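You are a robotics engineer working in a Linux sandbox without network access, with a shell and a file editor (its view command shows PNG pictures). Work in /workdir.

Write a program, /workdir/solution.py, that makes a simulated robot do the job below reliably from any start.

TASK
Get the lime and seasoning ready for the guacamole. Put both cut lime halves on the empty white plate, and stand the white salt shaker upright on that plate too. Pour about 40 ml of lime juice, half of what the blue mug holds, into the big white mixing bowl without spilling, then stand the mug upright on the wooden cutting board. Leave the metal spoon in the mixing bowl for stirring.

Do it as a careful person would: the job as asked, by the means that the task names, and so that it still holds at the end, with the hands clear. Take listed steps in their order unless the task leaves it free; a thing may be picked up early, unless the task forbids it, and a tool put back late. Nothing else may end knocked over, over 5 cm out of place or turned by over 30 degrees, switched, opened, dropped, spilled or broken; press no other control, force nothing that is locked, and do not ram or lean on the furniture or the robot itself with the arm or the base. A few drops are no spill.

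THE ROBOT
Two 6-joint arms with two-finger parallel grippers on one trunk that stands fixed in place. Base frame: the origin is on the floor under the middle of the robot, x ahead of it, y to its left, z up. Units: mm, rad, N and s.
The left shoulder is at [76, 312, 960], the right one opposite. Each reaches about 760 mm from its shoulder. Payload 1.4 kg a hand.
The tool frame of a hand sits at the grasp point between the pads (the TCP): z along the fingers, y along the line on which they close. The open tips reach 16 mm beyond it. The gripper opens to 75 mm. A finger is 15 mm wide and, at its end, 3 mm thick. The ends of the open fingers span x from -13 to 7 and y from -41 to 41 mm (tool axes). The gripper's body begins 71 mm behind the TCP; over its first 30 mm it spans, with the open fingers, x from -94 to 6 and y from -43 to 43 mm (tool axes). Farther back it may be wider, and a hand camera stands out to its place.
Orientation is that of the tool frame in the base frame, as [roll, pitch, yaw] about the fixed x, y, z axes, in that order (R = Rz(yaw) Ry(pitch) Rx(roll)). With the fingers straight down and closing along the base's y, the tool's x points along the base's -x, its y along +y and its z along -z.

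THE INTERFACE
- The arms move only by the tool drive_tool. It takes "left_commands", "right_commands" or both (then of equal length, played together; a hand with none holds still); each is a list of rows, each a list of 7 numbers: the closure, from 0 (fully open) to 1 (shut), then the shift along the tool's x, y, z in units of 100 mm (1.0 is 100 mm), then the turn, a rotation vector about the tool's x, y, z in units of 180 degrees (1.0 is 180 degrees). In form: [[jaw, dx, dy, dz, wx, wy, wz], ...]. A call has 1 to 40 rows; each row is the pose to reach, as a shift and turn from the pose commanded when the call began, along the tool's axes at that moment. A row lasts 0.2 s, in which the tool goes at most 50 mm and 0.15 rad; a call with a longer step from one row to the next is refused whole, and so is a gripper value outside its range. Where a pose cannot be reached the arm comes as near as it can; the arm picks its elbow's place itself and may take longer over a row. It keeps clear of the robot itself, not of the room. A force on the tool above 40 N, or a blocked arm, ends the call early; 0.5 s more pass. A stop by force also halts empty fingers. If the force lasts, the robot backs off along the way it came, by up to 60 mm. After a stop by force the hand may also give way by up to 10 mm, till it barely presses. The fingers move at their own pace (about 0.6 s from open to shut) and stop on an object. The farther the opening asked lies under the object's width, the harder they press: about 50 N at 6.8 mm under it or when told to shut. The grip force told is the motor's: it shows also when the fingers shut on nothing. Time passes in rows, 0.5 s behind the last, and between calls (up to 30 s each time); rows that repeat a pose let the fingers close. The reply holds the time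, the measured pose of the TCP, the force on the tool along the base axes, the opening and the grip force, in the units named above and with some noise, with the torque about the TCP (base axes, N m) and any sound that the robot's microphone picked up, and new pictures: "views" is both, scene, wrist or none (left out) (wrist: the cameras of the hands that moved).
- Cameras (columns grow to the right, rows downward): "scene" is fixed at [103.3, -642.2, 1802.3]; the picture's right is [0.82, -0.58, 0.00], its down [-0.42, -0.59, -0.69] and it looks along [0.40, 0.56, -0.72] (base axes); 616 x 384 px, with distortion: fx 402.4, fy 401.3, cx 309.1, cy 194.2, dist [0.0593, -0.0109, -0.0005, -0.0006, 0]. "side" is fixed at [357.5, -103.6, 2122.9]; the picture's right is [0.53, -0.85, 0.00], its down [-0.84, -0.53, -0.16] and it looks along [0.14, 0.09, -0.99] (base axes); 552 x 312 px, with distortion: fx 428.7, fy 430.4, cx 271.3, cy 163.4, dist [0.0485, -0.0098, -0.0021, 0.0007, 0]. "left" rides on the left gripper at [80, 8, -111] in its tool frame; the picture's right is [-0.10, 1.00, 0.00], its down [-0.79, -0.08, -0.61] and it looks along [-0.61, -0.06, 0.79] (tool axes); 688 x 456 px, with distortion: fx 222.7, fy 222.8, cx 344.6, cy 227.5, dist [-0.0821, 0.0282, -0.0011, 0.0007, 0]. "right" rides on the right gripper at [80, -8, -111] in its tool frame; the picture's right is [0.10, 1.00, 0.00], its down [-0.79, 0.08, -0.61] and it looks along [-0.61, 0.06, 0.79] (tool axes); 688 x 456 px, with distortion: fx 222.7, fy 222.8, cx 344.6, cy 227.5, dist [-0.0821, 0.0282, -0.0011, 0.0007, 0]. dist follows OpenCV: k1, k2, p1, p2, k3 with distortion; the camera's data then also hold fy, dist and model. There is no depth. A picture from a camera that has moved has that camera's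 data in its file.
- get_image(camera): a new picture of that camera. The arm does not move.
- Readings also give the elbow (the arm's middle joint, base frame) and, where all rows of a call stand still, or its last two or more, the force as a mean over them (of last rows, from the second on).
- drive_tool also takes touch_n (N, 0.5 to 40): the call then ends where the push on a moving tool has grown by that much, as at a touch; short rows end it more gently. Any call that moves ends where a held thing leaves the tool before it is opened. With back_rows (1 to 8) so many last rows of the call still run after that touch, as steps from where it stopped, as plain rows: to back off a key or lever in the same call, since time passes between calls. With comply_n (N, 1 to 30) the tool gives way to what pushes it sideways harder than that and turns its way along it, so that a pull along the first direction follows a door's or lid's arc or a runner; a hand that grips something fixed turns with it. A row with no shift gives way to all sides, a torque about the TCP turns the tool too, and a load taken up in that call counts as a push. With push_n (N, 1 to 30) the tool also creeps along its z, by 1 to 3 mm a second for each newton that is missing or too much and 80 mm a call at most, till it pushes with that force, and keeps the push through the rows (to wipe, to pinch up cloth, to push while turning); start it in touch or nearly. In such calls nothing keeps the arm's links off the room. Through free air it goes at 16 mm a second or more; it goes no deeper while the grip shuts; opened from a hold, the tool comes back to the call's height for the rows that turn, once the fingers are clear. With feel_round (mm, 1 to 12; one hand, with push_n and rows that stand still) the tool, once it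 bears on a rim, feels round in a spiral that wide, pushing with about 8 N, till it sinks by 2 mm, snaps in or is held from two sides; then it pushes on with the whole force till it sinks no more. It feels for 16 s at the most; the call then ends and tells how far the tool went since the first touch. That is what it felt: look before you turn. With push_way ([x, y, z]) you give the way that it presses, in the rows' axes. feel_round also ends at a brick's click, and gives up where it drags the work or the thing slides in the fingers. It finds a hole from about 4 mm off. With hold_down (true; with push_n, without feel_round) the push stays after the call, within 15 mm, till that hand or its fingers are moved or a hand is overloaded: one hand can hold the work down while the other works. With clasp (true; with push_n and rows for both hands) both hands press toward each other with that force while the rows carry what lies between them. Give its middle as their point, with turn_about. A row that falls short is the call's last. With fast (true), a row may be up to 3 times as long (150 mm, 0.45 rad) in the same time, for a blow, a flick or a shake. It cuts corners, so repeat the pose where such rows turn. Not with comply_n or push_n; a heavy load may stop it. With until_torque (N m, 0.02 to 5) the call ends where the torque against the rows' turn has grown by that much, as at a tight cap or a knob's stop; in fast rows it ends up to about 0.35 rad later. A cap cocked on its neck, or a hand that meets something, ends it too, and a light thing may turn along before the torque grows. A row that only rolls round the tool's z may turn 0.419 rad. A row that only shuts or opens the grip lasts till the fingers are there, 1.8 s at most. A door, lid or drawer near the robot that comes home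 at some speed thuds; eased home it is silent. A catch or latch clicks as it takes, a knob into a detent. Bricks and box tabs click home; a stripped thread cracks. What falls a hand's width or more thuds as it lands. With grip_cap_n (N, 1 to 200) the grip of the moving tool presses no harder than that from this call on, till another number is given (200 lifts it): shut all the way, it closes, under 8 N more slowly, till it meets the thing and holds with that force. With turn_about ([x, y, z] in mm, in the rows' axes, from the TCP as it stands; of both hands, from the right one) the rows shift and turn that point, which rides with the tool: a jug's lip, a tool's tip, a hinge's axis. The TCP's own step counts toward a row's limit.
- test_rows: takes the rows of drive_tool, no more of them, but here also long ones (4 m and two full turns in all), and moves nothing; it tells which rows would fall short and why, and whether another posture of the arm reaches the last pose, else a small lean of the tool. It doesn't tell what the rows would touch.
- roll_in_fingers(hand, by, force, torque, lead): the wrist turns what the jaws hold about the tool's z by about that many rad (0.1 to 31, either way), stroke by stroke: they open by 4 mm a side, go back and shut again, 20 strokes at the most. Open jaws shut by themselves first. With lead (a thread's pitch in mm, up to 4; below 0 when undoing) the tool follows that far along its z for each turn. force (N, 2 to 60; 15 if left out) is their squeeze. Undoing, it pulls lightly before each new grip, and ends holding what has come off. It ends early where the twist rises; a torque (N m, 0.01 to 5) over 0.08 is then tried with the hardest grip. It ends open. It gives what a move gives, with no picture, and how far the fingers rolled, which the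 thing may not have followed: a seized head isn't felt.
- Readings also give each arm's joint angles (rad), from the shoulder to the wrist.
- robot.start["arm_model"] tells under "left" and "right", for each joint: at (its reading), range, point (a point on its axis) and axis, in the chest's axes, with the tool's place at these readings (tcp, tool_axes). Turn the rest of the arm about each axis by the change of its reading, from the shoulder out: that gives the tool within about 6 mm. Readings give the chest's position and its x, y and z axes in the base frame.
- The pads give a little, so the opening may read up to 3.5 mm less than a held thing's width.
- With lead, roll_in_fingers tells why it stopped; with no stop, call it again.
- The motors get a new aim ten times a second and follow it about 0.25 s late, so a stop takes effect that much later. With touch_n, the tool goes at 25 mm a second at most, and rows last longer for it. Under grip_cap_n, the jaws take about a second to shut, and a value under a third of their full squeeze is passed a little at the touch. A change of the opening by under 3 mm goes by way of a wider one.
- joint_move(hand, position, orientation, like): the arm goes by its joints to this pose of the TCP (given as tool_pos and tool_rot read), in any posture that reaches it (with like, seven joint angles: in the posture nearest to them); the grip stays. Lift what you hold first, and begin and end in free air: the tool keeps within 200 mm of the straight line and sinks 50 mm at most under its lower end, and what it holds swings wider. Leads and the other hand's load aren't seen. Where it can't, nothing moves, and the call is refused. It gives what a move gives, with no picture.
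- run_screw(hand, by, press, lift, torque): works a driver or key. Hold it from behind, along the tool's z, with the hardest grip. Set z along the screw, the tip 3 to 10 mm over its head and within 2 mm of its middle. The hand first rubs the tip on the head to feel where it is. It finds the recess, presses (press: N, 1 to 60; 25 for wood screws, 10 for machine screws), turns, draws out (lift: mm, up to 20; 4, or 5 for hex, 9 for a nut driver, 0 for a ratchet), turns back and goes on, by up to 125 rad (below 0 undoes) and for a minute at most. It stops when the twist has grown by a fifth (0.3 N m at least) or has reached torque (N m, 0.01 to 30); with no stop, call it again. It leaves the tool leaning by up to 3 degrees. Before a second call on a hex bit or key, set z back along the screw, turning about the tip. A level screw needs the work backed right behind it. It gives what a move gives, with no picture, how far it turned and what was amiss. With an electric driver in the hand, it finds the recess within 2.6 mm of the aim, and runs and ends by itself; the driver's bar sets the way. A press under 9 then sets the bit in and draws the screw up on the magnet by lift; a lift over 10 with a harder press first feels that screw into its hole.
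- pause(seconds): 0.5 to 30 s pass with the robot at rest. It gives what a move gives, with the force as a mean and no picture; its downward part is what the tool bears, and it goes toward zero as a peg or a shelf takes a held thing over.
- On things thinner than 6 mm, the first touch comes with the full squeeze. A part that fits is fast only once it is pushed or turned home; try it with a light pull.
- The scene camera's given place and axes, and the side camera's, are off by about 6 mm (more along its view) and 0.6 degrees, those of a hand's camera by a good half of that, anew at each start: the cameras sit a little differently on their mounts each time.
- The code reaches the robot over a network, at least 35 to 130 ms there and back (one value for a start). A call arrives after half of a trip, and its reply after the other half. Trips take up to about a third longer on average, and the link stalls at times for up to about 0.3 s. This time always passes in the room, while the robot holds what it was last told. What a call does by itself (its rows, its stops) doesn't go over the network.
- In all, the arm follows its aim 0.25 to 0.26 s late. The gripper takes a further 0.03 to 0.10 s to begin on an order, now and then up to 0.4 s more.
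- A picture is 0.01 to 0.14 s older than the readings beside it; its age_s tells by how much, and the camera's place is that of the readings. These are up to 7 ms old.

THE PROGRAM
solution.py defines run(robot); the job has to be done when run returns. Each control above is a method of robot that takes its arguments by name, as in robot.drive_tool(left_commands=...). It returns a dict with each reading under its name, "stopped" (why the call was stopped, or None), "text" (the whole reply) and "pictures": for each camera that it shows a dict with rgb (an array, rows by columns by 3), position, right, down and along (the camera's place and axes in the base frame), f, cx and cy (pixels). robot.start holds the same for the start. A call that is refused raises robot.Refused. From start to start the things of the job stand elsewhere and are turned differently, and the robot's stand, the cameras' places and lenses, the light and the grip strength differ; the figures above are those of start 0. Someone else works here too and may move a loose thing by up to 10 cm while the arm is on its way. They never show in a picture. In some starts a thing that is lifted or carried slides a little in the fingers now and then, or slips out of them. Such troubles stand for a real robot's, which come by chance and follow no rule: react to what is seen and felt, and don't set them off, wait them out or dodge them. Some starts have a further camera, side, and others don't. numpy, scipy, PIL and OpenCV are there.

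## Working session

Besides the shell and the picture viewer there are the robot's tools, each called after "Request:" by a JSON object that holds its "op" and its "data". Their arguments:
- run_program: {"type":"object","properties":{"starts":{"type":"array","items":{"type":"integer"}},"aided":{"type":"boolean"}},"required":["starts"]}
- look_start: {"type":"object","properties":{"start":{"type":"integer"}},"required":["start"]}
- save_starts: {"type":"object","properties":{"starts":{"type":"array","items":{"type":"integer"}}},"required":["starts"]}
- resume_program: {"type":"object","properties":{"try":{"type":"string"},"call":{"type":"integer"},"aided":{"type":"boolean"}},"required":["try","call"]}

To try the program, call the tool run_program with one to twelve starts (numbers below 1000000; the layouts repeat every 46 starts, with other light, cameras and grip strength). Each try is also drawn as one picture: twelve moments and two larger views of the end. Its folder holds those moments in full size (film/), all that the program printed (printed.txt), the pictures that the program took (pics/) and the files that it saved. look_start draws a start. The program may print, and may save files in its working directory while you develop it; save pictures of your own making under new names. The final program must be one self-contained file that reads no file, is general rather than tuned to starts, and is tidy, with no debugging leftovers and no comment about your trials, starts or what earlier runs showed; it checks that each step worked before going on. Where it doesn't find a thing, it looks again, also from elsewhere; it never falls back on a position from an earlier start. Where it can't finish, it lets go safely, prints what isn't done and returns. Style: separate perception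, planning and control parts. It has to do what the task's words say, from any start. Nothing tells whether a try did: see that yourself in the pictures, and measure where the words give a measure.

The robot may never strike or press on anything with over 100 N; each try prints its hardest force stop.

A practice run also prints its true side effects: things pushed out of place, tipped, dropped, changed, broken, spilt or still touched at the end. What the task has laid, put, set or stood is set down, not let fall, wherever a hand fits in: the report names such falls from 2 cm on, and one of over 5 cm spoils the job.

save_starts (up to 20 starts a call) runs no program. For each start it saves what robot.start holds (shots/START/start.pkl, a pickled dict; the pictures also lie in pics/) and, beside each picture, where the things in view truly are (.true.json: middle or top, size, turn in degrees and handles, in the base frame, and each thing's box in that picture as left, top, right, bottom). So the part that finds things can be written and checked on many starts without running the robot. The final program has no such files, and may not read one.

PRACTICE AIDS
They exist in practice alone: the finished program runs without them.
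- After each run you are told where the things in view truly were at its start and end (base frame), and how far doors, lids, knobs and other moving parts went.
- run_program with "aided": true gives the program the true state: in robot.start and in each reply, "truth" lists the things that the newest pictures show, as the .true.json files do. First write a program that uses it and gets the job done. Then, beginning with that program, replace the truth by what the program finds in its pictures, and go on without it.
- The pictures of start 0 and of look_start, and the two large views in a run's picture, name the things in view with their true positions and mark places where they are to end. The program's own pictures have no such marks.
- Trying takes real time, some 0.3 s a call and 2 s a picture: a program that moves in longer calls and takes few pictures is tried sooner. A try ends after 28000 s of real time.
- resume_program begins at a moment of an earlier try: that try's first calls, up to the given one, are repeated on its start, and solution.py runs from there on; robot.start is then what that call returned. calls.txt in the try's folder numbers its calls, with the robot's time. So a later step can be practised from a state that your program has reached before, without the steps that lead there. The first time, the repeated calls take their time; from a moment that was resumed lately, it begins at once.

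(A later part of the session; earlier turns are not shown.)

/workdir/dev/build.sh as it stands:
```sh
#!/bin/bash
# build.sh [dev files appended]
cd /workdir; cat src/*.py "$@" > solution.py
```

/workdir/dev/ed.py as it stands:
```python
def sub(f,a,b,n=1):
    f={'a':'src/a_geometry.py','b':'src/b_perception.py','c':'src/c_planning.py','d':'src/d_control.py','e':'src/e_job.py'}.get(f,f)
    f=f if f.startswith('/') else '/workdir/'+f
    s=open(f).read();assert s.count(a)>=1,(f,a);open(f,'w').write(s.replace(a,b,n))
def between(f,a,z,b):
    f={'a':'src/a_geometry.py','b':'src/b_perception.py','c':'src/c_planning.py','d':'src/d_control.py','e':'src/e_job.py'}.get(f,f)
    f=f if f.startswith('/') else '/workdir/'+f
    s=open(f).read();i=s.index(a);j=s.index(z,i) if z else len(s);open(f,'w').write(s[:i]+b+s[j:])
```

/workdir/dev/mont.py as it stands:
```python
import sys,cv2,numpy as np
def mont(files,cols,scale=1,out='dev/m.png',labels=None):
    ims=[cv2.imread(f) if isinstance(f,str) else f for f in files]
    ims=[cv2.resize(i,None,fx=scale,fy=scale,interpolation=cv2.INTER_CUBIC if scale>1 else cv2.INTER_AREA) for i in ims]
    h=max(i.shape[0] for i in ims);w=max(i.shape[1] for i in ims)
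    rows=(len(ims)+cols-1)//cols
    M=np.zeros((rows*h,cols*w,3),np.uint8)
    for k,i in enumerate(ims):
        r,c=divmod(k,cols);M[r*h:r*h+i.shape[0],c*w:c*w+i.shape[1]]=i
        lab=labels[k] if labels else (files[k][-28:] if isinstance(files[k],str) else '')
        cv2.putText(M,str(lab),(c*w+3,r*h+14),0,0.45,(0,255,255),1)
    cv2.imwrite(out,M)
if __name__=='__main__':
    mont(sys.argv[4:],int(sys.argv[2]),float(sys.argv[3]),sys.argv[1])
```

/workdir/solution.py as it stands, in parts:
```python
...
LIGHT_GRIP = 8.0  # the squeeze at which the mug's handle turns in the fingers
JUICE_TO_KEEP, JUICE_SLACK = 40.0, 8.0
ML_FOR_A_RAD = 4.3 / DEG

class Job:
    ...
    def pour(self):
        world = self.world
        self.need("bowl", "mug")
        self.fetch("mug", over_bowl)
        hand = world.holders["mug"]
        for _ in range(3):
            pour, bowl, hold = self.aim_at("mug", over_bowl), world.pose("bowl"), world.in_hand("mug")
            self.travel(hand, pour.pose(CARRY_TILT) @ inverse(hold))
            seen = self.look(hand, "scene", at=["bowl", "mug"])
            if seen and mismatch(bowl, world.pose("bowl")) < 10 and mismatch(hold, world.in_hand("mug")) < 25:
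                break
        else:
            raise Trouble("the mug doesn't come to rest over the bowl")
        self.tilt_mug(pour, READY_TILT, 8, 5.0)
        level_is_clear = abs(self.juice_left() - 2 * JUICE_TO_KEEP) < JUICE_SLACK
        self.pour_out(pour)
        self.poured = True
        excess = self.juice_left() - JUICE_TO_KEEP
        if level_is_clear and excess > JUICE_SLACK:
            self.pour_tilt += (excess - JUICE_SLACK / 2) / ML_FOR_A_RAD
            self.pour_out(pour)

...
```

```bash
cd /workdir/dev; export OMP_NUM_THREADS=1 OPENBLAS_NUM_THREADS=1; python - <<'E'
from ed import *
sub('e','''        if level_is_clear and excess > JUICE_SLACK:
            self.pour_tilt += (excess - JUICE_SLACK / 2) / ML_FOR_A_RAD
''','''        if level_is_clear and 2 * JUICE_SLACK < excess < JUICE_TO_KEEP + JUICE_SLACK:
            self.pour_tilt += (excess - JUICE_SLACK) / ML_FOR_A_RAD
''')
sub('e','''JUICE_TO_KEEP, JUICE_SLACK = 40.0, 8.0
''','''JUICE_TO_KEEP = 40.0
JUICE_SLACK = 8.0  # the ml by which a level read from a picture may be off
''')
E
cd ..; dev/build.sh; python -c "import solution"; rm -f log.txt joints.pkl; diff solution.py dev/solution_050.py; cp -r src dev/src_052; cp solution.py dev/solution_052.py; python dev/mock.py "[22]" | cut -c1-300
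```

```text
1769,1770c1769
< JUICE_TO_KEEP = 40.0
< JUICE_SLACK = 8.0  # the ml by which a level read from a picture may be off
---
> JUICE_TO_KEEP, JUICE_SLACK = 40.0, 8.0
2073,2074c2072,2073
<         if level_is_clear and 2 * JUICE_SLACK < excess < JUICE_TO_KEEP + JUICE_SLACK:
<             self.pour_tilt += (excess - JUICE_SLACK) / ML_FOR_A_RAD
---
>         if level_is_clear and excess > JUICE_SLACK:
>             self.pour_tilt += (excess - JUICE_SLACK / 2) / ML_FOR_A_RAD
22 10s fir 0.7 l p50 h9 > l p50 h-1 | sec* 0.8 l p35 h-0 > l p35 h3 | sec 0.8 r p46 h1 > r p46 h3 | sal 0.4 l p65 h-3 > l p65 h9 | mug 0.7 l p40 h-56 POUR sw-8 slack39 cam-38 > l p40 h2 | spo 0.6 l p44 h-28 > l p50 h-97 s50 roll-80
```

Request:
{"op": "run_program", "data": {"starts": [331,332,344,345,346,347,348,349,350,351,352,353]}}

```text
start 331: the program ran to its end; ended at 324 s after 211 calls; force stops 0; side effects: none; picture: runs/052_start331/film.png
truly, at the start (base frame, mm): lime half middle [618.0, -134.0, 948.0], turned -180.0 degrees; side plate top [611.0, -427.0, 921.0], turned 91.0 degrees; lime half middle [554.0, -128.0, 948.0], turned -140.0 degrees; salt shaker middle [710.0, -225.0, 980.0], turned -12.0 degrees; mug middle [479.0, 39.0, 982.0], turned -7.0 degrees; mixing bowl middle [710.0, 40.0, 983.0], turned 180.0 degrees; cutting board top [624.0, 10.0, 935.0], turned 180.0 degrees; spoon middle [633.0, 237.0, 944.0], turned 10.0 degrees; red onion middle [430.0, 650.0, 948.0], turned 180.0 degrees; side plate middle [611.0, -427.0, 925.0], turned 91.0 degrees; dishwasher start button middle [412.0, 60.0, 825.0], slid to -0.0 (shut 0.0, open 2.0); cilantro bunch middle [429.0, 797.0, 953.0], turned 180.0 degrees; dishwasher door middle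 [443.0, -128.0, 524.0], turned to -0.0 degrees (shut 0.0, open 88.0); cutlery drawer middle [517.0, 615.0, 752.0], slid to 0.0 (shut 0.0, open 360.0); dishwasher power button middle [412.0, 120.0, 825.0], slid to -0.0 (shut 0.0, open 2.0); cutting board middle [624.0, 10.0, 925.0], turned -179.0 degrees
truly, at the end (base frame, mm): lime half middle [640.0, -417.0, 935.0], turned 165.0 degrees; side plate top [611.0, -427.0, 921.0], turned 91.0 degrees; lime half middle [580.0, -414.0, 935.0], turned 175.0 degrees; salt shaker middle [611.0, -454.0, 967.0], turned -41.0 degrees; mug middle [511.0, -190.0, 982.0], turned -163.0 degrees; mixing bowl middle [710.0, 40.0, 983.0], turned 180.0 degrees; cutting board top [624.0, 10.0, 935.0], turned 180.0 degrees; spoon middle [655.0, 91.0, 1007.0], turned -44.0 degrees; red onion middle [430.0, 650.0, 948.0], turned 180.0 degrees; side plate middle [611.0, -427.0, 925.0], turned 91.0 degrees; dishwasher power button middle [412.0, 120.0, 825.0], slid to -0.0 (shut 0.0, open 2.0)
truly, parts that move: dishwasher start button slides from 0 (shut) to 2 (open) mm: -0 at the start, -0 to -0 on the way, -0 at the end; dishwasher door turns from 0 (shut) to 88 (open) degrees: -0 at the start, -0 to -0 on the way, -0 at the end; cutlery drawer slides from 0 (shut) to 360 (open) mm: 0 at the start, 0 to 0 on the way, 0 at the end; dishwasher power button slides from 0 (shut) to 2 (open) mm: -0 at the start, -0 to -0 on the way, -0 at the end; kettle switch turns from 0 (shut) to 14 (open) degrees: 0 at the start, 0 to 0 on the way, 0 at the end; tea box lid turns from 0 (shut) to 100 (open) degrees: -0 at the start, -0 to -0 on the way, -0 at the end; kettle lid turns from 0 (shut) to 82 (open) degrees: -0 at the start, -0 to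 -0 on the way, -0 at the end
Trouble: the fingers shut to 0 mm on the mug
All is done.

start 332: the program ran to its end; ended at 262 s after 164 calls; force stops 0; side effects: none; picture: runs/052_start332/film.png
truly, at the start (base frame, mm): lime half middle [618.0, -134.0, 948.0], turned -180.0 degrees; side plate top [610.0, -379.0, 921.0], turned 177.0 degrees; lime half middle [554.0, -128.0, 948.0], turned -140.0 degrees; salt shaker middle [739.0, -185.0, 980.0], turned -100.0 degrees; mug middle [486.0, 19.0, 982.0], turned 180.0 degrees; mixing bowl middle [710.0, 40.0, 983.0], turned 180.0 degrees; cutting board top [624.0, 10.0, 935.0], turned 180.0 degrees; spoon middle [533.0, 241.0, 944.0], turned 5.0 degrees; red onion middle [430.0, 650.0, 948.0], turned 180.0 degrees; side plate middle [610.0, -379.0, 925.0], turned 177.0 degrees; dishwasher start button middle [412.0, 60.0, 825.0], slid to -0.0 (shut 0.0, open 2.0); cilantro bunch middle [429.0, 797.0, 953.0], turned 180.0 degrees; dishwasher door middle [443.0, -128.0, 524.0], turned to -0.0 degrees (shut 0.0, open 88.0); cutlery drawer middle [517.0, 615.0, 752.0], slid to 0.0 (shut 0.0, open 360.0); dishwasher power button middle [412.0, 120.0, 825.0], slid to -0.0 (shut 0.0, open 2.0); cutting board middle [624.0, 10.0, 925.0], turned -179.0 degrees
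truly, at the end (base frame, mm): lime half middle [630.0, -402.0, 935.0], turned 143.0 degrees; side plate top [610.0, -379.0, 921.0], turned 177.0 degrees; lime half middle [576.0, -381.0, 935.0], turned -163.0 degrees; salt shaker middle [621.0, -351.0, 967.0], turned -115.0 degrees; mug middle [512.0, -119.0, 982.0], turned 142.0 degrees; mixing bowl middle [710.0, 40.0, 983.0], turned 180.0 degrees; cutting board top [624.0, 10.0, 935.0], turned -180.0 degrees; spoon middle [653.0, 92.0, 1008.0], turned -46.0 degrees; red onion middle [430.0, 650.0, 948.0], turned 180.0 degrees; side plate middle [610.0, -379.0, 925.0], turned 177.0 degrees; dishwasher power button middle [412.0, 120.0, 825.0], slid to -0.0 (shut 0.0, open 2.0)
truly, parts that move: dishwasher start button slides from 0 (shut) to 2 (open) mm: -0 at the start, -0 to -0 on the way, -0 at the end; dishwasher door turns from 0 (shut) to 88 (open) degrees: -0 at the start, -0 to -0 on the way, -0 at the end; cutlery drawer slides from 0 (shut) to 360 (open) mm: 0 at the start, 0 to 0 on the way, 0 at the end; dishwasher power button slides from 0 (shut) to 2 (open) mm: -0 at the start, -0 to -0 on the way, -0 at the end; kettle switch turns from 0 (shut) to 14 (open) degrees: 0 at the start, 0 to 0 on the way, 0 at the end; tea box lid turns from 0 (shut) to 100 (open) degrees: -0 at the start, -0 to -0 on the way, -0 at the end; kettle lid turns from 0 (shut) to 82 (open) degrees: -0 at the start, -0 to -0 on the way, -0 at the end
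All is done.

start 344: the program ran to its end; ended at 318 s after 194 calls; force stops 0; side effects: none; picture: runs/052_start344/film.png
truly, at the start (base frame, mm): lime half middle [568.0, 166.0, 948.0], turned -180.0 degrees; side plate top [606.0, -105.0, 921.0], turned 100.0 degrees; lime half middle [504.0, 172.0, 948.0], turned -140.0 degrees; salt shaker middle [655.0, 88.0, 980.0], turned -12.0 degrees; mug middle [445.0, 322.0, 982.0], turned 131.0 degrees; mixing bowl middle [660.0, 340.0, 983.0], turned 180.0 degrees; cutting board top [574.0, 310.0, 935.0], turned 180.0 degrees; spoon middle [610.0, 505.0, 944.0], turned -5.0 degrees; dishwasher power button middle [362.0, 420.0, 825.0], slid to -0.0 (shut 0.0, open 2.0); dishwasher start button middle [362.0, 360.0, 825.0], slid to -0.0 (shut 0.0, open 2.0); side plate middle [606.0, -105.0, 925.0], turned 100.0 degrees; cutting board middle [574.0, 310.0, 925.0], turned -179.0 degrees; food tub middle [672.0, -455.0, 835.0], turned -170.0 degrees; red plate middle [670.0, -455.0, 771.0], turned -180.0 degrees; dish towel middle [352.0, -551.0, 555.0]
truly, at the end (base frame, mm): lime half middle [580.0, -142.0, 935.0], turned -180.0 degrees; side plate top [606.0, -105.0, 921.0], turned 100.0 degrees; lime half middle [572.0, -79.0, 935.0], turned -170.0 degrees; salt shaker middle [633.0, -98.0, 967.0], turned -28.0 degrees; mug middle [462.0, 118.0, 982.0], turned 158.0 degrees; mixing bowl middle [660.0, 340.0, 983.0], turned 180.0 degrees; cutting board top [574.0, 310.0, 935.0], turned -180.0 degrees; spoon middle [584.0, 312.0, 1010.0], turned 24.0 degrees; dishwasher start button middle [362.0, 360.0, 825.0], slid to -0.0 (shut 0.0, open 2.0); dishwasher power button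 middle [362.0, 420.0, 825.0], slid to -0.0 (shut 0.0, open 2.0); cutting board middle [574.0, 311.0, 925.0], turned -179.0 degrees
truly, parts that move: dishwasher power button slides from 0 (shut) to 2 (open) mm: -0 at the start, -0 to -0 on the way, -0 at the end; dishwasher start button slides from 0 (shut) to 2 (open) mm: -0 at the start, -0 to -0 on the way, -0 at the end; kettle switch turns from 0 (shut) to 14 (open) degrees: 0 at the start, 0 to 0 on the way, 0 at the end; kettle lid turns from 0 (shut) to 82 (open) degrees: -0 at the start, -0 to -0 on the way, -0 at the end; tea box lid turns from 0 (shut) to 100 (open) degrees: -0 at the start, -0 to -0 on the way, -0 at the end
All is done.

start 345: the program ran to its end; ended at 266 s after 163 calls; force stops 0; side effects: none; picture: runs/052_start345/film.png
truly, at the start (base frame, mm): lime half middle [568.0, -34.0, 948.0], turned -180.0 degrees; side plate top [587.0, -291.0, 921.0], turned -6.0 degrees; lime half middle [504.0, -28.0, 948.0], turned -140.0 degrees; salt shaker middle [632.0, -34.0, 980.0], turned -11.0 degrees; mug middle [470.0, 177.0, 982.0], turned 120.0 degrees; mixing bowl middle [660.0, 140.0, 983.0], turned 180.0 degrees; cutting board top [574.0, 110.0, 935.0], turned 180.0 degrees; spoon middle [517.0, 337.0, 944.0], turned 3.0 degrees; side plate middle [587.0, -291.0, 925.0], turned -6.0 degrees; red onion middle [380.0, 750.0, 948.0], turned 180.0 degrees; dishwasher power button middle [362.0, 220.0, 825.0], slid to -0.0 (shut 0.0, open 2.0); dishwasher start button middle [362.0, 160.0, 825.0], slid to -0.0 (shut 0.0, open 2.0); fork middle [615.0, 505.0, 926.0], turned -3.0 degrees; cutlery drawer middle [467.0, 715.0, 752.0], slid to 0.0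 (shut 0.0, open 360.0)
truly, at the end (base frame, mm): lime half middle [612.0, -315.0, 935.0], turned 105.0 degrees; side plate top [587.0, -291.0, 921.0], turned -6.0 degrees; lime half middle [551.0, -291.0, 935.0], turned -170.0 degrees; salt shaker middle [599.0, -264.0, 967.0], turned -40.0 degrees; mug middle [462.0, -48.0, 982.0], turned 140.0 degrees; mixing bowl middle [660.0, 140.0, 983.0], turned -180.0 degrees; cutting board top [574.0, 110.0, 935.0], turned 180.0 degrees; spoon middle [581.0, 139.0, 1009.0], turned 6.0 degrees; dishwasher power button middle [362.0, 220.0, 825.0], slid to -0.0 (shut 0.0, open 2.0); dishwasher start button middle [362.0, 160.0, 825.0], slid to -0.0 (shut 0.0, open 2.0); side plate middle [587.0, -291.0, 925.0], turned -6.0 degrees; red onion middle [380.0, 750.0, 948.0], turned 180.0 degrees; fork middle [615.0, 505.0, 926.0], turned -3.0 degrees
truly, parts that move: dishwasher power button slides from 0 (shut) to 2 (open) mm: -0 at the start, -0 to -0 on the way, -0 at the end; dishwasher start button slides from 0 (shut) to 2 (open) mm: -0 at the start, -0 to -0 on the way, -0 at the end; cutlery drawer slides from 0 (shut) to 360 (open) mm: 0 at the start, 0 to 0 on the way, 0 at the end; kettle switch turns from 0 (shut) to 14 (open) degrees: 0 at the start, 0 to 0 on the way, 0 at the end; kettle lid turns from 0 (shut) to 82 (open) degrees: -0 at the start, -0 to -0 on the way, -0 at the end; tea box lid turns from 0 (shut) to 100 (open) degrees: -0 at the start, -0 to -0 on the way, -0 at the end
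All is done.

start 346: the program ran to its end; ended at 300 s after 189 calls; force stops 0; side effects: none; picture: runs/052_start346/film.png
truly, at the start (base frame, mm): lime half middle [618.0, -84.0, 948.0], turned -180.0 degrees; side plate top [621.0, -319.0, 921.0], turned 178.0 degrees; lime half middle [554.0, -78.0, 948.0], turned -140.0 degrees; salt shaker middle [748.0, -63.0, 980.0], turned 5.0 degrees; mug middle [473.0, 135.0, 982.0], turned 74.0 degrees; mixing bowl middle [710.0, 90.0, 983.0], turned 180.0 degrees; cutting board top [624.0, 60.0, 935.0], turned 180.0 degrees; spoon middle [633.0, 285.0, 944.0], turned -16.0 degrees; red onion middle [430.0, 700.0, 948.0], turned 180.0 degrees; side plate middle [621.0, -319.0, 925.0], turned 178.0 degrees; dishwasher power button middle [412.0, 170.0, 825.0], slid to -0.0 (shut 0.0, open 2.0); dishwasher start button middle [412.0, 110.0, 825.0], slid to -0.0 (shut 0.0, open 2.0); cutlery drawer middle [517.0, 665.0, 752.0], slid to 0.0 (shut 0.0, open 360.0); cilantro bunch middle [429.0, 847.0, 953.0], turned 180.0 degrees; dishwasher door middle [443.0, -78.0, 524.0], turned to -0.0 degrees (shut 0.0, open 88.0)
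truly, at the end (base frame, mm): lime half middle [644.0, -342.0, 935.0], turned 157.0 degrees; side plate top [621.0, -319.0, 921.0], turned 177.0 degrees; lime half middle [589.0, -321.0, 935.0], turned -162.0 degrees; salt shaker middle [632.0, -293.0, 967.0], turned -32.0 degrees; mug middle [485.0, -39.0, 982.0], turned 141.0 degrees; mixing bowl middle [710.0, 90.0, 983.0], turned -180.0 degrees; cutting board top [624.0, 60.0, 935.0], turned 180.0 degrees; spoon middle [634.0, 89.0, 1008.0], turned 4.0 degrees; dishwasher power button middle [412.0, 170.0, 825.0], slid to -0.0 (shut 0.0, open 2.0); red onion middle [430.0, 700.0, 948.0], turned 180.0 degrees; side plate middle [621.0, -319.0, 925.0], turned 177.0 degrees; dishwasher start button middle [412.0, 110.0, 825.0], slid to -0.0 (shut 0.0, open 2.0)
truly, parts that move: dishwasher power button slides from 0 (shut) to 2 (open) mm: -0 at the start, -0 to -0 on the way, -0 at the end; dishwasher start button slides from 0 (shut) to 2 (open) mm: -0 at the start, -0 to -0 on the way, -0 at the end; cutlery drawer slides from 0 (shut) to 360 (open) mm: 0 at the start, 0 to 0 on the way, 0 at the end; dishwasher door turns from 0 (shut) to 88 (open) degrees: -0 at the start, -0 to -0 on the way, -0 at the end; kettle switch turns from 0 (shut) to 14 (open) degrees: 0 at the start, 0 to 0 on the way, 0 at the end; kettle lid turns from 0 (shut) to 82 (open) degrees: -0 at the start, -0 to -0 on the way, -0 at the end; tea box lid turns from 0 (shut) to 100 (open) degrees: -0 at the start, -0 to -0 on the way, -0 at the end
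All is done.

start 347: the program ran to its end; ended at 387 s after 239 calls; force stops 0; side effects: none; picture: runs/052_start347/film.png
truly, at the start (base frame, mm): lime half middle [618.0, -184.0, 948.0], turned -180.0 degrees; side plate top [608.0, -438.0, 921.0], turned -91.0 degrees; lime half middle [554.0, -178.0, 948.0], turned -140.0 degrees; salt shaker middle [754.0, -191.0, 980.0], turned 167.0 degrees; mug middle [525.0, -55.0, 982.0], turned -2.0 degrees; mixing bowl middle [710.0, -10.0, 983.0], turned 180.0 degrees; cutting board top [624.0, -40.0, 935.0], turned 180.0 degrees; spoon middle [567.0, 173.0, 944.0], turned -161.0 degrees; red onion middle [430.0, 600.0, 948.0], turned 180.0 degrees; side plate middle [608.0, -438.0, 925.0], turned -91.0 degrees; dishwasher start button middle [412.0, 10.0, 825.0], slid to -0.0 (shut 0.0, open 2.0); cilantro bunch middle [429.0, 747.0, 953.0], turned 180.0 degrees; dishwasher power button middle [412.0, 70.0, 825.0], slid to -0.0 (shut 0.0, open 2.0); dishwasher door middle [443.0, -178.0, 524.0], turned to -0.0 degrees (shut 0.0, open 88.0); cutlery drawer middle [517.0, 565.0, 752.0], slid to 0.0 (shut 0.0, open 360.0); cutting board middle [624.0, -40.0, 925.0], turned -179.0 degrees
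truly, at the end (base frame, mm): lime half middle [641.0, -428.0, 935.0], turned 165.0 degrees; side plate top [608.0, -438.0, 921.0], turned -91.0 degrees; lime half middle [575.0, -426.0, 935.0], turned -177.0 degrees; salt shaker middle [608.0, -467.0, 967.0], turned 143.0 degrees; mug middle [510.0, -236.0, 982.0], turned -176.0 degrees; mixing bowl middle [710.0, -10.0, 983.0], turned -180.0 degrees; cutting board top [624.0, -40.0, 935.0], turned -180.0 degrees; spoon middle [677.0, -65.0, 1004.0], turned 57.0 degrees; red onion middle [430.0, 600.0, 948.0], turned 180.0 degrees; side plate middle [608.0, -438.0, 925.0], turned -91.0 degrees
truly, parts that move: dishwasher start button slides from 0 (shut) to 2 (open) mm: -0 at the start, -0 to -0 on the way, -0 at the end; dishwasher power button slides from 0 (shut) to 2 (open) mm: -0 at the start, -0 to -0 on the way, -0 at the end; dishwasher door turns from 0 (shut) to 88 (open) degrees: -0 at the start, -0 to -0 on the way, -0 at the end; cutlery drawer slides from 0 (shut) to 360 (open) mm: 0 at the start, 0 to 0 on the way, 0 at the end; kettle switch turns from 0 (shut) to 14 (open) degrees: 0 at the start, 0 to 0 on the way, 0 at the end; kettle lid turns from 0 (shut) to 82 (open) degrees: -0 at the start, -0 to -0 on the way, -0 at the end
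All is done.

start 348: the program ran to its end; ended at 307 s after 195 calls; force stops 0; side effects: none; picture: runs/052_start348/film.png
truly, at the start (base frame, mm): lime half middle [518.0, 316.0, 948.0], turned -180.0 degrees; side plate top [561.0, 28.0, 921.0], turned -5.0 degrees; lime half middle [454.0, 322.0, 948.0], turned -140.0 degrees; salt shaker middle [596.0, 280.0, 980.0], turned 4.0 degrees; mug middle [378.0, 479.0, 982.0], turned -87.0 degrees; mixing bowl middle [610.0, 490.0, 983.0], turned 180.0 degrees; cutting board top [524.0, 460.0, 935.0], turned 180.0 degrees; spoon middle [467.0, 654.0, 944.0], turned 172.0 degrees; food tub middle [622.0, -305.0, 835.0], turned -170.0 degrees; red plate middle [620.0, -305.0, 771.0], turned -180.0 degrees; dishwasher start button middle [312.0, 510.0, 825.0], slid to -0.0 (shut 0.0, open 2.0); dishwasher power button middle [312.0, 570.0, 825.0], slid to -0.0 (shut 0.0, open 2.0); yellow sponge middle [738.0, -462.0, 930.0]; cutting board middle [524.0, 460.0, 925.0], turned -179.0 degrees; side plate middle [561.0, 28.0, 925.0], turned -5.0 degrees; whole lime middle [712.0, -10.0, 941.0], turned -180.0 degrees
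truly, at the end (base frame, mm): lime half middle [573.0, -1.0, 935.0], turned 120.0 degrees; side plate top [561.0, 28.0, 921.0], turned -5.0 degrees; lime half middle [528.0, 40.0, 935.0], turned -162.0 degrees; salt shaker middle [577.0, 48.0, 967.0], turned -19.0 degrees; mug middle [500.0, 262.0, 982.0], turned -180.0 degrees; mixing bowl middle [610.0, 490.0, 983.0], turned -180.0 degrees; cutting board top [524.0, 460.0, 935.0], turned -180.0 degrees; spoon middle [674.0, 536.0, 1009.0], turned -146.0 degrees; cutting board middle [524.0, 460.0, 925.0], turned -179.0 degrees
truly, parts that move: dishwasher start button slides from 0 (shut) to 2 (open) mm: -0 at the start, -0 to -0 on the way, -0 at the end; dishwasher power button slides from 0 (shut) to 2 (open) mm: -0 at the start, -0 to -0 on the way, -0 at the end; swivel spout turns from -55 (shut) to 35 (open) degrees: 0 at the start, 0 to 0 on the way, 0 at the end; kettle switch turns from 0 (shut) to 14 (open) degrees: 0 at the start, 0 to 0 on the way, 0 at the end; tea box lid turns from 0 (shut) to 100 (open) degrees: -0 at the start, -0 to -0 on the way, -0 at the end; kettle lid turns from 0 (shut) to 82 (open) degrees: -0 at the start, -0 to -0 on the way, -0 at the end
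All is done.

start 349: the program ran to its end; ended at 363 s after 232 calls; force stops 0; side effects: none; picture: runs/052_start349/film.png
truly, at the start (base frame, mm): lime half middle [618.0, 116.0, 948.0], turned -180.0 degrees; side plate top [570.0, -151.0, 921.0], turned 153.0 degrees; lime half middle [554.0, 122.0, 948.0], turned -140.0 degrees; salt shaker middle [684.0, 119.0, 980.0], turned -90.0 degrees; mug middle [492.0, 294.0, 982.0], turned -109.0 degrees; mixing bowl middle [710.0, 290.0, 983.0], turned 180.0 degrees; cutting board top [624.0, 260.0, 935.0], turned 180.0 degrees; spoon middle [599.0, 454.0, 944.0], turned -1.0 degrees; dishwasher start button middle [412.0, 310.0, 825.0], slid to -0.0 (shut 0.0, open 2.0); side plate middle [570.0, -151.0, 925.0], turned 153.0 degrees; cutting board middle [624.0, 260.0, 925.0], turned -179.0 degrees; dishwasher door middle [443.0, 122.0, 524.0], turned to -0.0 degrees (shut 0.0, open 88.0)
truly, at the end (base frame, mm): lime half middle [545.0, -188.0, 935.0], turned -173.0 degrees; side plate top [570.0, -151.0, 921.0], turned 153.0 degrees; lime half middle [547.0, -129.0, 935.0], turned -162.0 degrees; salt shaker middle [597.0, -152.0, 967.0], turned -135.0 degrees; mug middle [508.0, 71.0, 982.0], turned 147.0 degrees; mixing bowl middle [710.0, 290.0, 983.0], turned -180.0 degrees; cutting board top [624.0, 260.0, 935.0], turned -180.0 degrees; spoon middle [634.0, 277.0, 1009.0], turned 13.0 degrees; dishwasher power button middle [412.0, 370.0, 825.0], slid to -0.0 (shut 0.0, open 2.0); dishwasher start button middle [412.0, 310.0, 825.0], slid to -0.0 (shut 0.0, open 2.0); cutting board middle [624.0, 260.0, 925.0], turned -179.0 degrees; side plate middle [570.0,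 -151.0, 925.0], turned 153.0 degrees
truly, parts that move: dishwasher start button slides from 0 (shut) to 2 (open) mm: -0 at the start, -0 to -0 on the way, -0 at the end; dishwasher door turns from 0 (shut) to 88 (open) degrees: -0 at the start, -0 to -0 on the way, -0 at the end; dishwasher power button slides from 0 (shut) to 2 (open) mm: -0 at the start, -0 to -0 on the way, -0 at the end; kettle switch turns from 0 (shut) to 14 (open) degrees: 0 at the start, 0 to 0 on the way, 0 at the end; kettle lid turns from 0 (shut) to 82 (open) degrees: -0 at the start, -0 to -0 on the way, -0 at the end; tea box lid turns from 0 (shut) to 100 (open) degrees: -0 at the start, -0 to -0 on the way, -0 at the end
All is done.

start 350: the program ran to its end; ended at 368 s after 231 calls; force stops 0; side effects: none; picture: runs/052_start350/film.png
truly, at the start (base frame, mm): lime half middle [618.0, -184.0, 948.0], turned -180.0 degrees; side plate top [618.0, -456.0, 921.0], turned -160.0 degrees; lime half middle [554.0, -178.0, 948.0], turned -140.0 degrees; salt shaker middle [729.0, -163.0, 980.0], turned 90.0 degrees; mug middle [486.0, -26.0, 982.0], turned -68.0 degrees; mixing bowl middle [710.0, -10.0, 983.0], turned 180.0 degrees; cutting board top [624.0, -40.0, 935.0], turned 180.0 degrees; spoon middle [560.0, 181.0, 944.0], turned -174.0 degrees; red onion middle [430.0, 600.0, 948.0], turned 180.0 degrees; dishwasher start button middle [412.0, 10.0, 825.0], slid to -0.0 (shut 0.0, open 2.0); side plate middle [618.0, -456.0, 925.0], turned -160.0 degrees; cilantro bunch middle [429.0, 747.0, 953.0], turned 180.0 degrees; dishwasher power button middle [412.0, 70.0, 825.0], slid to -0.0 (shut 0.0, open 2.0); dishwasher door middle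 [443.0, -178.0, 524.0], turned to -0.0 degrees (shut 0.0, open 88.0); cutlery drawer middle [517.0, 565.0, 752.0], slid to 0.0 (shut 0.0, open 360.0); cutting board middle [624.0, -40.0, 925.0], turned -179.0 degrees
truly, at the end (base frame, mm): lime half middle [652.0, -433.0, 935.0], turned 165.0 degrees; side plate top [618.0, -456.0, 921.0], turned -160.0 degrees; lime half middle [589.0, -443.0, 935.0], turned -177.0 degrees; salt shaker middle [627.0, -484.0, 967.0], turned 54.0 degrees; mug middle [510.0, -237.0, 982.0], turned -176.0 degrees; mixing bowl middle [710.0, -10.0, 983.0], turned 180.0 degrees; cutting board top [624.0, -40.0, 935.0], turned 180.0 degrees; spoon middle [649.0, -61.0, 1009.0], turned 45.0 degrees; red onion middle [430.0, 600.0, 948.0], turned 180.0 degrees; side plate middle [618.0, -456.0, 925.0], turned -160.0 degrees
truly, parts that move: dishwasher start button slides from 0 (shut) to 2 (open) mm: -0 at the start, -0 to -0 on the way, -0 at the end; dishwasher power button slides from 0 (shut) to 2 (open) mm: -0 at the start, -0 to -0 on the way, -0 at the end; dishwasher door turns from 0 (shut) to 88 (open) degrees: -0 at the start, -0 to -0 on the way, -0 at the end; cutlery drawer slides from 0 (shut) to 360 (open) mm: 0 at the start, 0 to 0 on the way, 0 at the end; kettle switch turns from 0 (shut) to 14 (open) degrees: 0 at the start, 0 to 0 on the way, 0 at the end; kettle lid turns from 0 (shut) to 82 (open) degrees: -0 at the start, -0 to -0 on the way, -0 at the end; tea box lid turns from 0 (shut) to 100 (open) degrees: -0 at the start, -0 to -0 on the way, -0 at the end
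All is done.

start 351: the program ran to its end; ended at 435 s after 266 calls; force stops 0; side effects: none; picture: runs/052_start351/film.png
truly, at the start (base frame, mm): lime half middle [618.0, -184.0, 948.0], turned -180.0 degrees; side plate top [625.0, -442.0, 921.0], turned 157.0 degrees; lime half middle [554.0, -178.0, 948.0], turned -140.0 degrees; salt shaker middle [694.0, -154.0, 980.0], turned -95.0 degrees; mug middle [524.0, -43.0, 982.0], turned -111.0 degrees; mixing bowl middle [710.0, -10.0, 983.0], turned 180.0 degrees; cutting board top [624.0, -40.0, 935.0], turned 180.0 degrees; spoon middle [622.0, 179.0, 944.0], turned 159.0 degrees; red onion middle [430.0, 600.0, 948.0], turned 180.0 degrees; dishwasher start button middle [412.0, 10.0, 825.0], slid to -0.0 (shut 0.0, open 2.0); side plate middle [625.0, -442.0, 925.0], turned 157.0 degrees; cilantro bunch middle [429.0, 747.0, 953.0], turned 180.0 degrees; dishwasher power button middle [412.0, 70.0, 825.0], slid to -0.0 (shut 0.0, open 2.0); dishwasher door middle [443.0, -178.0, 524.0], turned to -0.0 degrees (shut 0.0, open 88.0); cutlery drawer middle [517.0, 565.0, 752.0], slid to 0.0 (shut 0.0, open 360.0); cutting board middle [624.0, -40.0, 925.0], turned -179.0 degrees
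truly, at the end (base frame, mm): lime half middle [661.0, -430.0, 935.0], turned -172.0 degrees; side plate top [625.0, -442.0, 921.0], turned 157.0 degrees; lime half middle [592.0, -429.0, 935.0], turned -177.0 degrees; salt shaker middle [624.0, -472.0, 967.0], turned -141.0 degrees; mug middle [514.0, -166.0, 982.0], turned 133.0 degrees; mixing bowl middle [710.0, -10.0, 983.0], turned 180.0 degrees; cutting board top [624.0, -40.0, 935.0], turned -180.0 degrees; spoon middle [650.0, -64.0, 1010.0], turned 48.0 degrees; red onion middle [430.0, 600.0, 948.0], turned 180.0 degrees; side plate middle [625.0, -442.0, 925.0], turned 157.0 degrees
truly, parts that move: dishwasher start button slides from 0 (shut) to 2 (open) mm: -0 at the start, -0 to -0 on the way, -0 at the end; dishwasher power button slides from 0 (shut) to 2 (open) mm: -0 at the start, -0 to -0 on the way, -0 at the end; dishwasher door turns from 0 (shut) to 88 (open) degrees: -0 at the start, -0 to -0 on the way, -0 at the end; cutlery drawer slides from 0 (shut) to 360 (open) mm: 0 at the start, 0 to 0 on the way, 0 at the end; kettle switch turns from 0 (shut) to 14 (open) degrees: 0 at the start, 0 to 0 on the way, 0 at the end; kettle lid turns from 0 (shut) to 82 (open) degrees: -0 at the start, -0 to -0 on the way, -0 at the end; tea box lid turns from 0 (shut) to 100 (open) degrees: -0 at the start, -0 to -0 on the way, -0 at the end
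All is done.

start 352: the program ran to its end; ended at 469 s after 281 calls; force stops 0; side effects: none; picture: runs/052_start352/film.png
truly, at the start (base frame, mm): lime half middle [618.0, -184.0, 948.0], turned -180.0 degrees; side plate top [556.0, -429.0, 921.0], turned -87.0 degrees; lime half middle [554.0, -178.0, 948.0], turned -140.0 degrees; salt shaker middle [774.0, -184.0, 980.0], turned -87.0 degrees; mug middle [513.0, 45.0, 982.0], turned -32.0 degrees; mixing bowl middle [710.0, -10.0, 983.0], turned 180.0 degrees; cutting board top [624.0, -40.0, 935.0], turned 180.0 degrees; spoon middle [600.0, 180.0, 944.0], turned -165.0 degrees; red onion middle [430.0, 600.0, 948.0], turned 180.0 degrees; side plate middle [556.0, -429.0, 925.0], turned -87.0 degrees; dishwasher start button middle [412.0, 10.0, 825.0], slid to -0.0 (shut 0.0, open 2.0); cilantro bunch middle [429.0, 747.0, 953.0], turned 180.0 degrees; dishwasher power button middle [412.0, 70.0, 825.0], slid to -0.0 (shut 0.0, open 2.0); dishwasher door middle [443.0, -178.0, 524.0], turned to -0.0 degrees (shut 0.0, open 88.0); cutlery drawer middle [517.0, 565.0, 752.0], slid to 0.0 (shut 0.0, open 360.0); cutting board middle [624.0, -40.0, 925.0], turned -179.0 degrees
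truly, at the end (base frame, mm): lime half middle [522.0, -455.0, 935.0], turned -165.0 degrees; side plate top [556.0, -429.0, 921.0], turned -87.0 degrees; lime half middle [585.0, -441.0, 935.0], turned -177.0 degrees; salt shaker middle [546.0, -402.0, 967.0], turned -110.0 degrees; mug middle [508.0, -239.0, 982.0], turned -173.0 degrees; mixing bowl middle [710.0, -10.0, 983.0], turned 180.0 degrees; cutting board top [624.0, -40.0, 935.0], turned -180.0 degrees; spoon middle [651.0, -62.0, 1009.0], turned 49.0 degrees; red onion middle [430.0, 600.0, 948.0], turned 180.0 degrees; side plate middle [556.0, -429.0, 925.0], turned -87.0 degrees
truly, parts that move: dishwasher start button slides from 0 (shut) to 2 (open) mm: -0 at the start, -0 to -0 on the way, -0 at the end; dishwasher power button slides from 0 (shut) to 2 (open) mm: -0 at the start, -0 to -0 on the way, -0 at the end; dishwasher door turns from 0 (shut) to 88 (open) degrees: -0 at the start, -0 to -0 on the way, -0 at the end; cutlery drawer slides from 0 (shut) to 360 (open) mm: 0 at the start, 0 to 0 on the way, 0 at the end; kettle switch turns from 0 (shut) to 14 (open) degrees: 0 at the start, 0 to 0 on the way, 0 at the end; kettle lid turns from 0 (shut) to 82 (open) degrees: -0 at the start, -0 to -0 on the way, -0 at the end; tea box lid turns from 0 (shut) to 100 (open) degrees: -0 at the start, -0 to -0 on the way, -0 at the end
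Trouble: the mug has swung in the fingers
Trouble: the left arm was stopped: stopped in row 4 (left hand): the held thing left the tool; the commanded pose is now the measured one
All is done.

start 353: the program ran to its end; ended at 267 s after 168 calls; force stops 0; side effects: none; picture: runs/052_start353/film.png
truly, at the start (base frame, mm): lime half middle [618.0, -184.0, 948.0], turned -180.0 degrees; side plate top [659.0, -414.0, 921.0], turned 90.0 degrees; lime half middle [554.0, -178.0, 948.0], turned -140.0 degrees; salt shaker middle [668.0, -273.0, 980.0], turned -81.0 degrees; mug middle [474.0, 38.0, 982.0], turned 95.0 degrees; mixing bowl middle [710.0, -10.0, 983.0], turned 180.0 degrees; cutting board top [624.0, -40.0, 935.0], turned 180.0 degrees; spoon middle [570.0, 160.0, 944.0], turned -16.0 degrees; red onion middle [430.0, 600.0, 948.0], turned 180.0 degrees; dishwasher start button middle [412.0, 10.0, 825.0], slid to -0.0 (shut 0.0, open 2.0); cilantro bunch middle [429.0, 747.0, 953.0], turned 180.0 degrees; side plate middle [659.0, -414.0, 925.0], turned 90.0 degrees; dishwasher power button middle [412.0, 70.0, 825.0], slid to -0.0 (shut 0.0, open 2.0); dishwasher door middle [443.0, -178.0, 524.0], turned to -0.0 degrees (shut 0.0, open 88.0); cutlery drawer middle [517.0, 565.0, 752.0], slid to 0.0 (shut 0.0, open 360.0); cutting board middle [624.0, -40.0, 925.0], turned -179.0 degrees
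truly, at the end (base frame, mm): lime half middle [655.0, -445.0, 935.0], turned 128.0 degrees; side plate top [659.0, -414.0, 921.0], turned 90.0 degrees; lime half middle [630.0, -399.0, 935.0], turned -178.0 degrees; salt shaker middle [685.0, -402.0, 967.0], turned -95.0 degrees; mug middle [515.0, -168.0, 982.0], turned 130.0 degrees; mixing bowl middle [710.0, -10.0, 983.0], turned 180.0 degrees; cutting board top [624.0, -40.0, 935.0], turned -180.0 degrees; spoon middle [635.0, 0.0, 1008.0], turned -2.0 degrees; red onion middle [430.0, 600.0, 948.0], turned 180.0 degrees
truly, parts that move: dishwasher start button slides from 0 (shut) to 2 (open) mm: -0 at the start, -0 to -0 on the way, -0 at the end; dishwasher power button slides from 0 (shut) to 2 (open) mm: -0 at the start, -0 to -0 on the way, -0 at the end; dishwasher door turns from 0 (shut) to 88 (open) degrees: -0 at the start, -0 to -0 on the way, -0 at the end; cutlery drawer slides from 0 (shut) to 360 (open) mm: 0 at the start, 0 to 0 on the way, 0 at the end; kettle switch turns from 0 (shut) to 14 (open) degrees: 0 at the start, 0 to 0 on the way, 0 at the end; kettle lid turns from 0 (shut) to 82 (open) degrees: -0 at the start, -0 to -0 on the way, -0 at the end; tea box lid turns from 0 (shut) to 100 (open) degrees: -0 at the start, -0 to -0 on the way, -0 at the end
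All is done.
```

```bash
cd /workdir; export OMP_NUM_THREADS=1 OPENBLAS_NUM_THREADS=1; for d in runs/052_start*; do echo -n "${d##*start}:$(grep -c pause $d/calls.txt) "; done; echo; python dev/jm.py runs/052_start* 2>&1 | tail -14; cmp solution.py runs/052_start353/solution.py && echo same
```

```text
331:1 332:1 344:1 345:1 346:1 347:1 348:1 349:1 350:1 351:1 352:1 353:1 
331 tilt 60.4 sure 0.39 56 ml (fit 0.80) | tilt 73.9 sure 0.53 44 ml (fit 0.81) | tilt 60.7 sure 0.54 32 ml (fit 0.78)
332 tilt 61.1 sure 0.58 129 ml (fit 0.08) | tilt 74.0 sure 0.60 124 ml (fit 0.62) | tilt 61.8 sure 0.62 19 ml (fit 0.30)
344 tilt 60.8 sure 0.30 84 ml (fit 0.81) | tilt 73.8 sure 0.43 52 ml (fit 0.74) | tilt 61.3 sure 0.41 40 ml (fit 0.87)
345 tilt 60.4 sure 0.47 67 ml (fit 0.23) | tilt 73.8 sure 0.50 36 ml (fit 0.60) | tilt 61.6 sure 0.46 30 ml (fit 0.46)
346 tilt 60.6 sure 0.42 67 ml (fit 0.76) | tilt 73.6 sure 0.34 40 ml (fit 0.67) | tilt 60.9 sure 0.39 32 ml (fit 0.75)
347 tilt 60.2 sure 0.35 76 ml (fit 0.82) | tilt 74.3 sure 0.48 42 ml (fit 0.84) | tilt 60.1 sure 0.39 48 ml (fit 0.85)
348 tilt 59.4 sure 0.48 74 ml (fit 0.53) | tilt 72.2 sure 0.52 48 ml (fit 0.76) | tilt 60.1 sure 0.47 46 ml (fit 0.57)
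349 tilt 60.5 sure 0.48 2 ml (fit 0.00) | tilt 73.5 sure 0.55 2 ml (fit 0.00) | tilt 61.5 sure 0.56 2 ml (fit 0.00)
350 tilt 59.1 sure 0.49 84 ml (fit 0.80) | tilt 73.2 sure 0.50 53 ml (fit 0.84) | tilt 59.5 sure 0.46 53 ml (fit 0.82)
351 tilt 60.8 sure 0.40 54 ml (fit 0.70) | tilt 72.7 sure 0.45 49 ml (fit 0.44) | tilt 60.4 sure 0.43 36 ml (fit 0.83)
352 tilt 59.9 sure 0.43 92 ml (fit 0.35) | tilt 73.6 sure 0.42 64 ml (fit 0.53) | tilt 61.1 sure 0.56 99 ml (fit 0.15)
353 tilt 60.8 sure 0.41 71 ml (fit 0.78) | tilt 73.7 sure 0.40 46 ml (fit 0.80) | tilt 60.6 sure 0.47 36 ml (fit 0.73)
same
```

View /workdir/runs/052_start352/film.png

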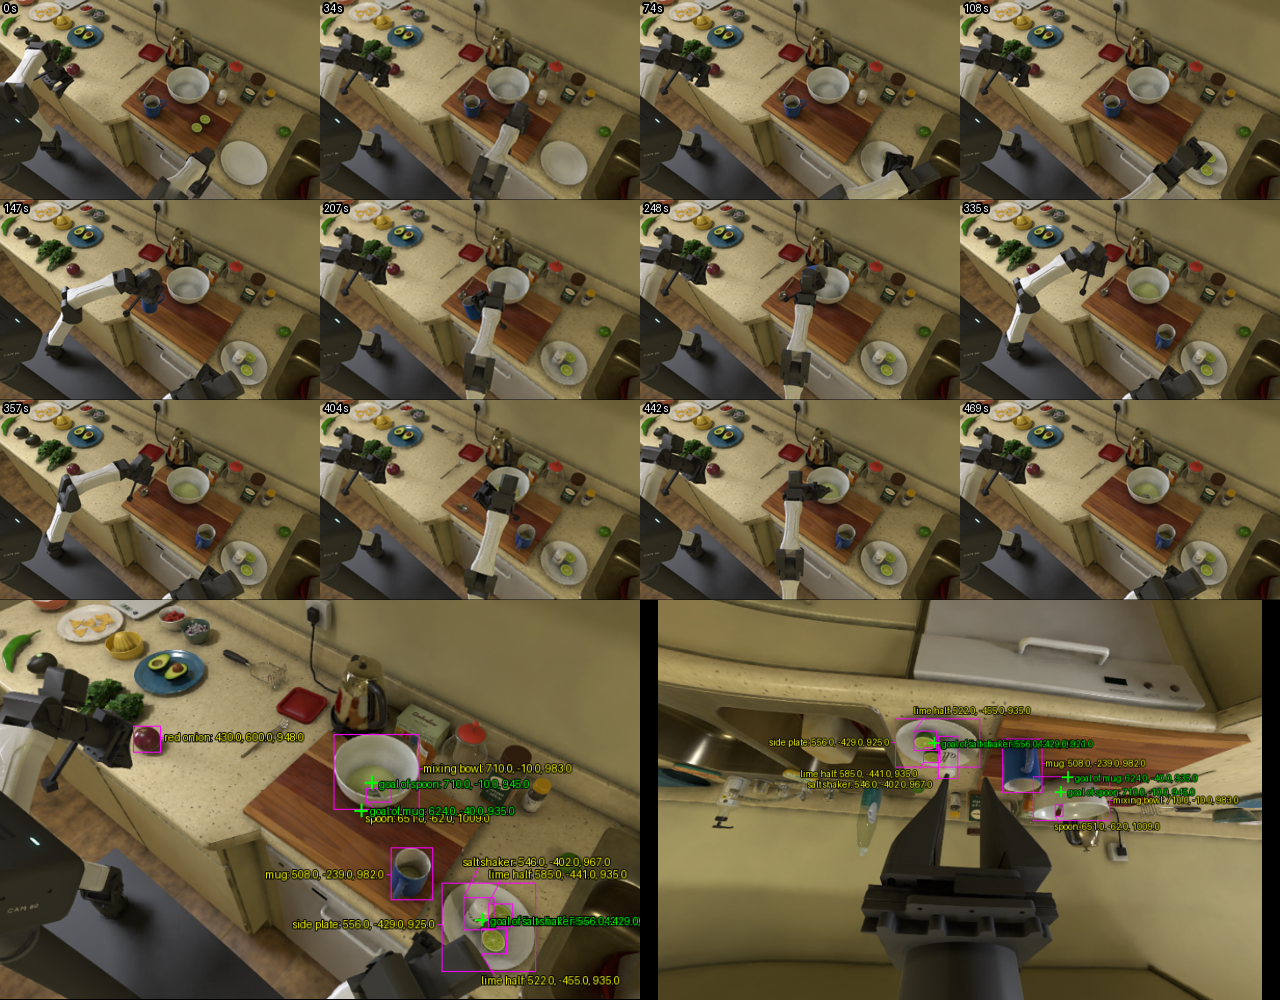

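View /workdir/dev/m.png

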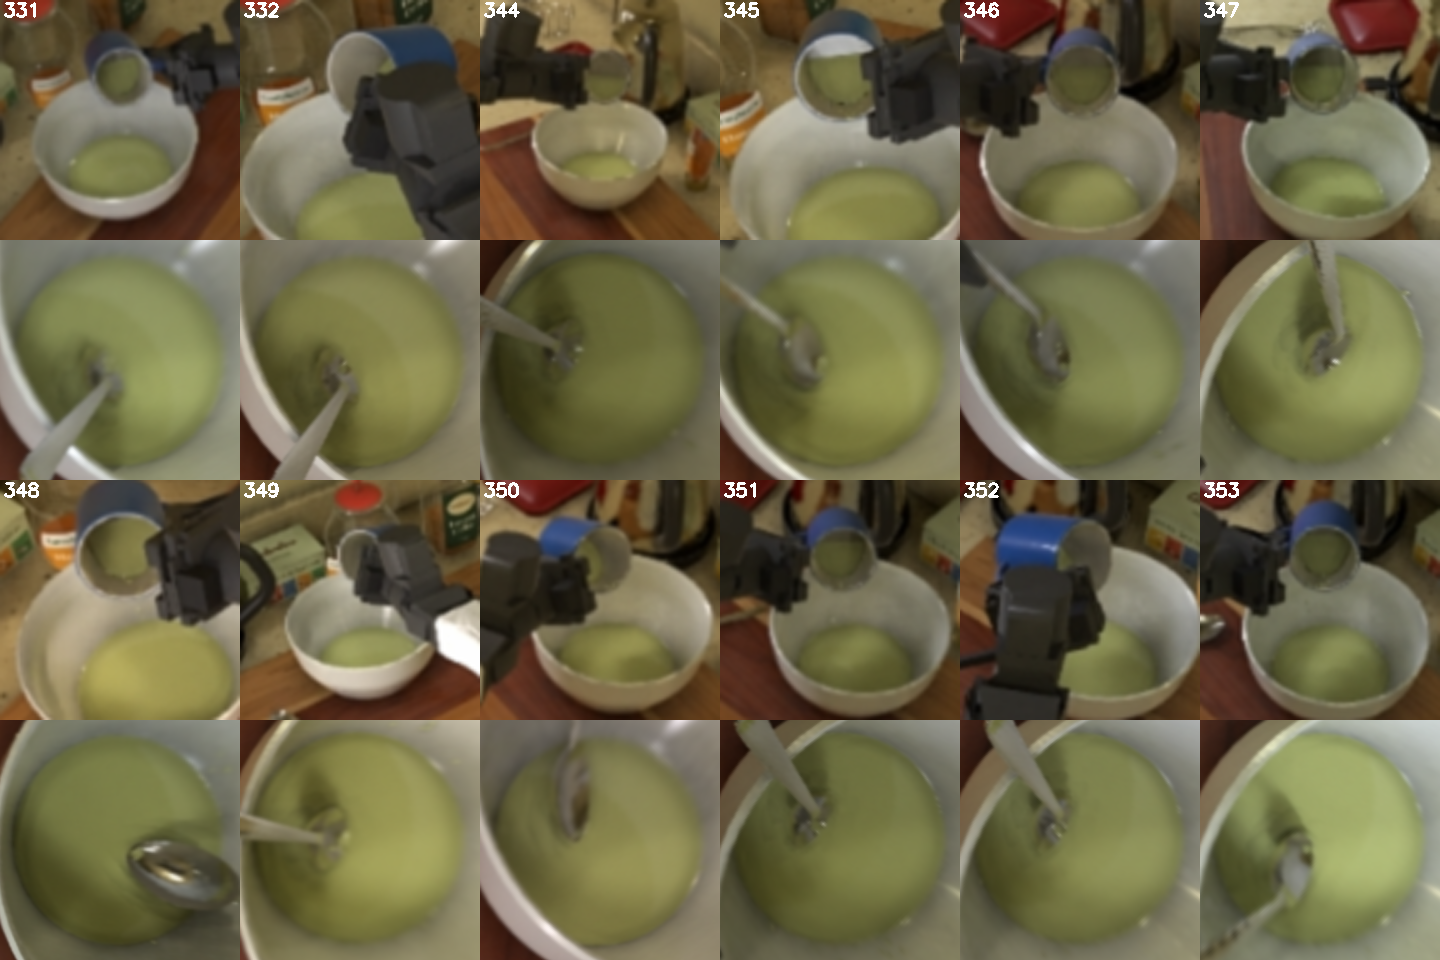

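```bash
cd /workdir; ls runs/052_start352/pics | grep left.png | tr '\n' ' '; echo; ls runs/052_start331/pics | grep png | sed 's/.png//' | tr '\n' ' ' | cut -c300-; python dev/mont.py dev/m3.png 7 0.3 $(ls runs/052_start352/pics/*left.png | sed -n '3,30p')
```

```text
000_left.png 007_left.png 092_left.png 096_left.png 105_left.png 106_left.png 109_left.png 112_left.png 118_left.png 204_left.png 207_left.png 211_left.png 220_left.png 229_left.png 232_left.png 236_left.png 242_left.png 249_left.png 254_left.png 257_left.png 262_left.png 310_left.png 
_right 102_right 108_left 109_scene 112_left 119_left 120_left 121_scene 123_left 124_scene 126_left 132_left 137_left 138_scene 140_left 147_scene 148_side 152_right 153_scene 155_right 161_right 162_right 163_scene 166_right 167_scene 170_right 171_scene 172_side 174_right 175_scene 176_side 181_right 182_scene 183_side 186_right 187_scene 189_right 194_right 199_left 202_left 203_scene 205_left 213_left 218_left 219_scene 221_left 228_left 232_scene 233_side 234_left 235_right 
```

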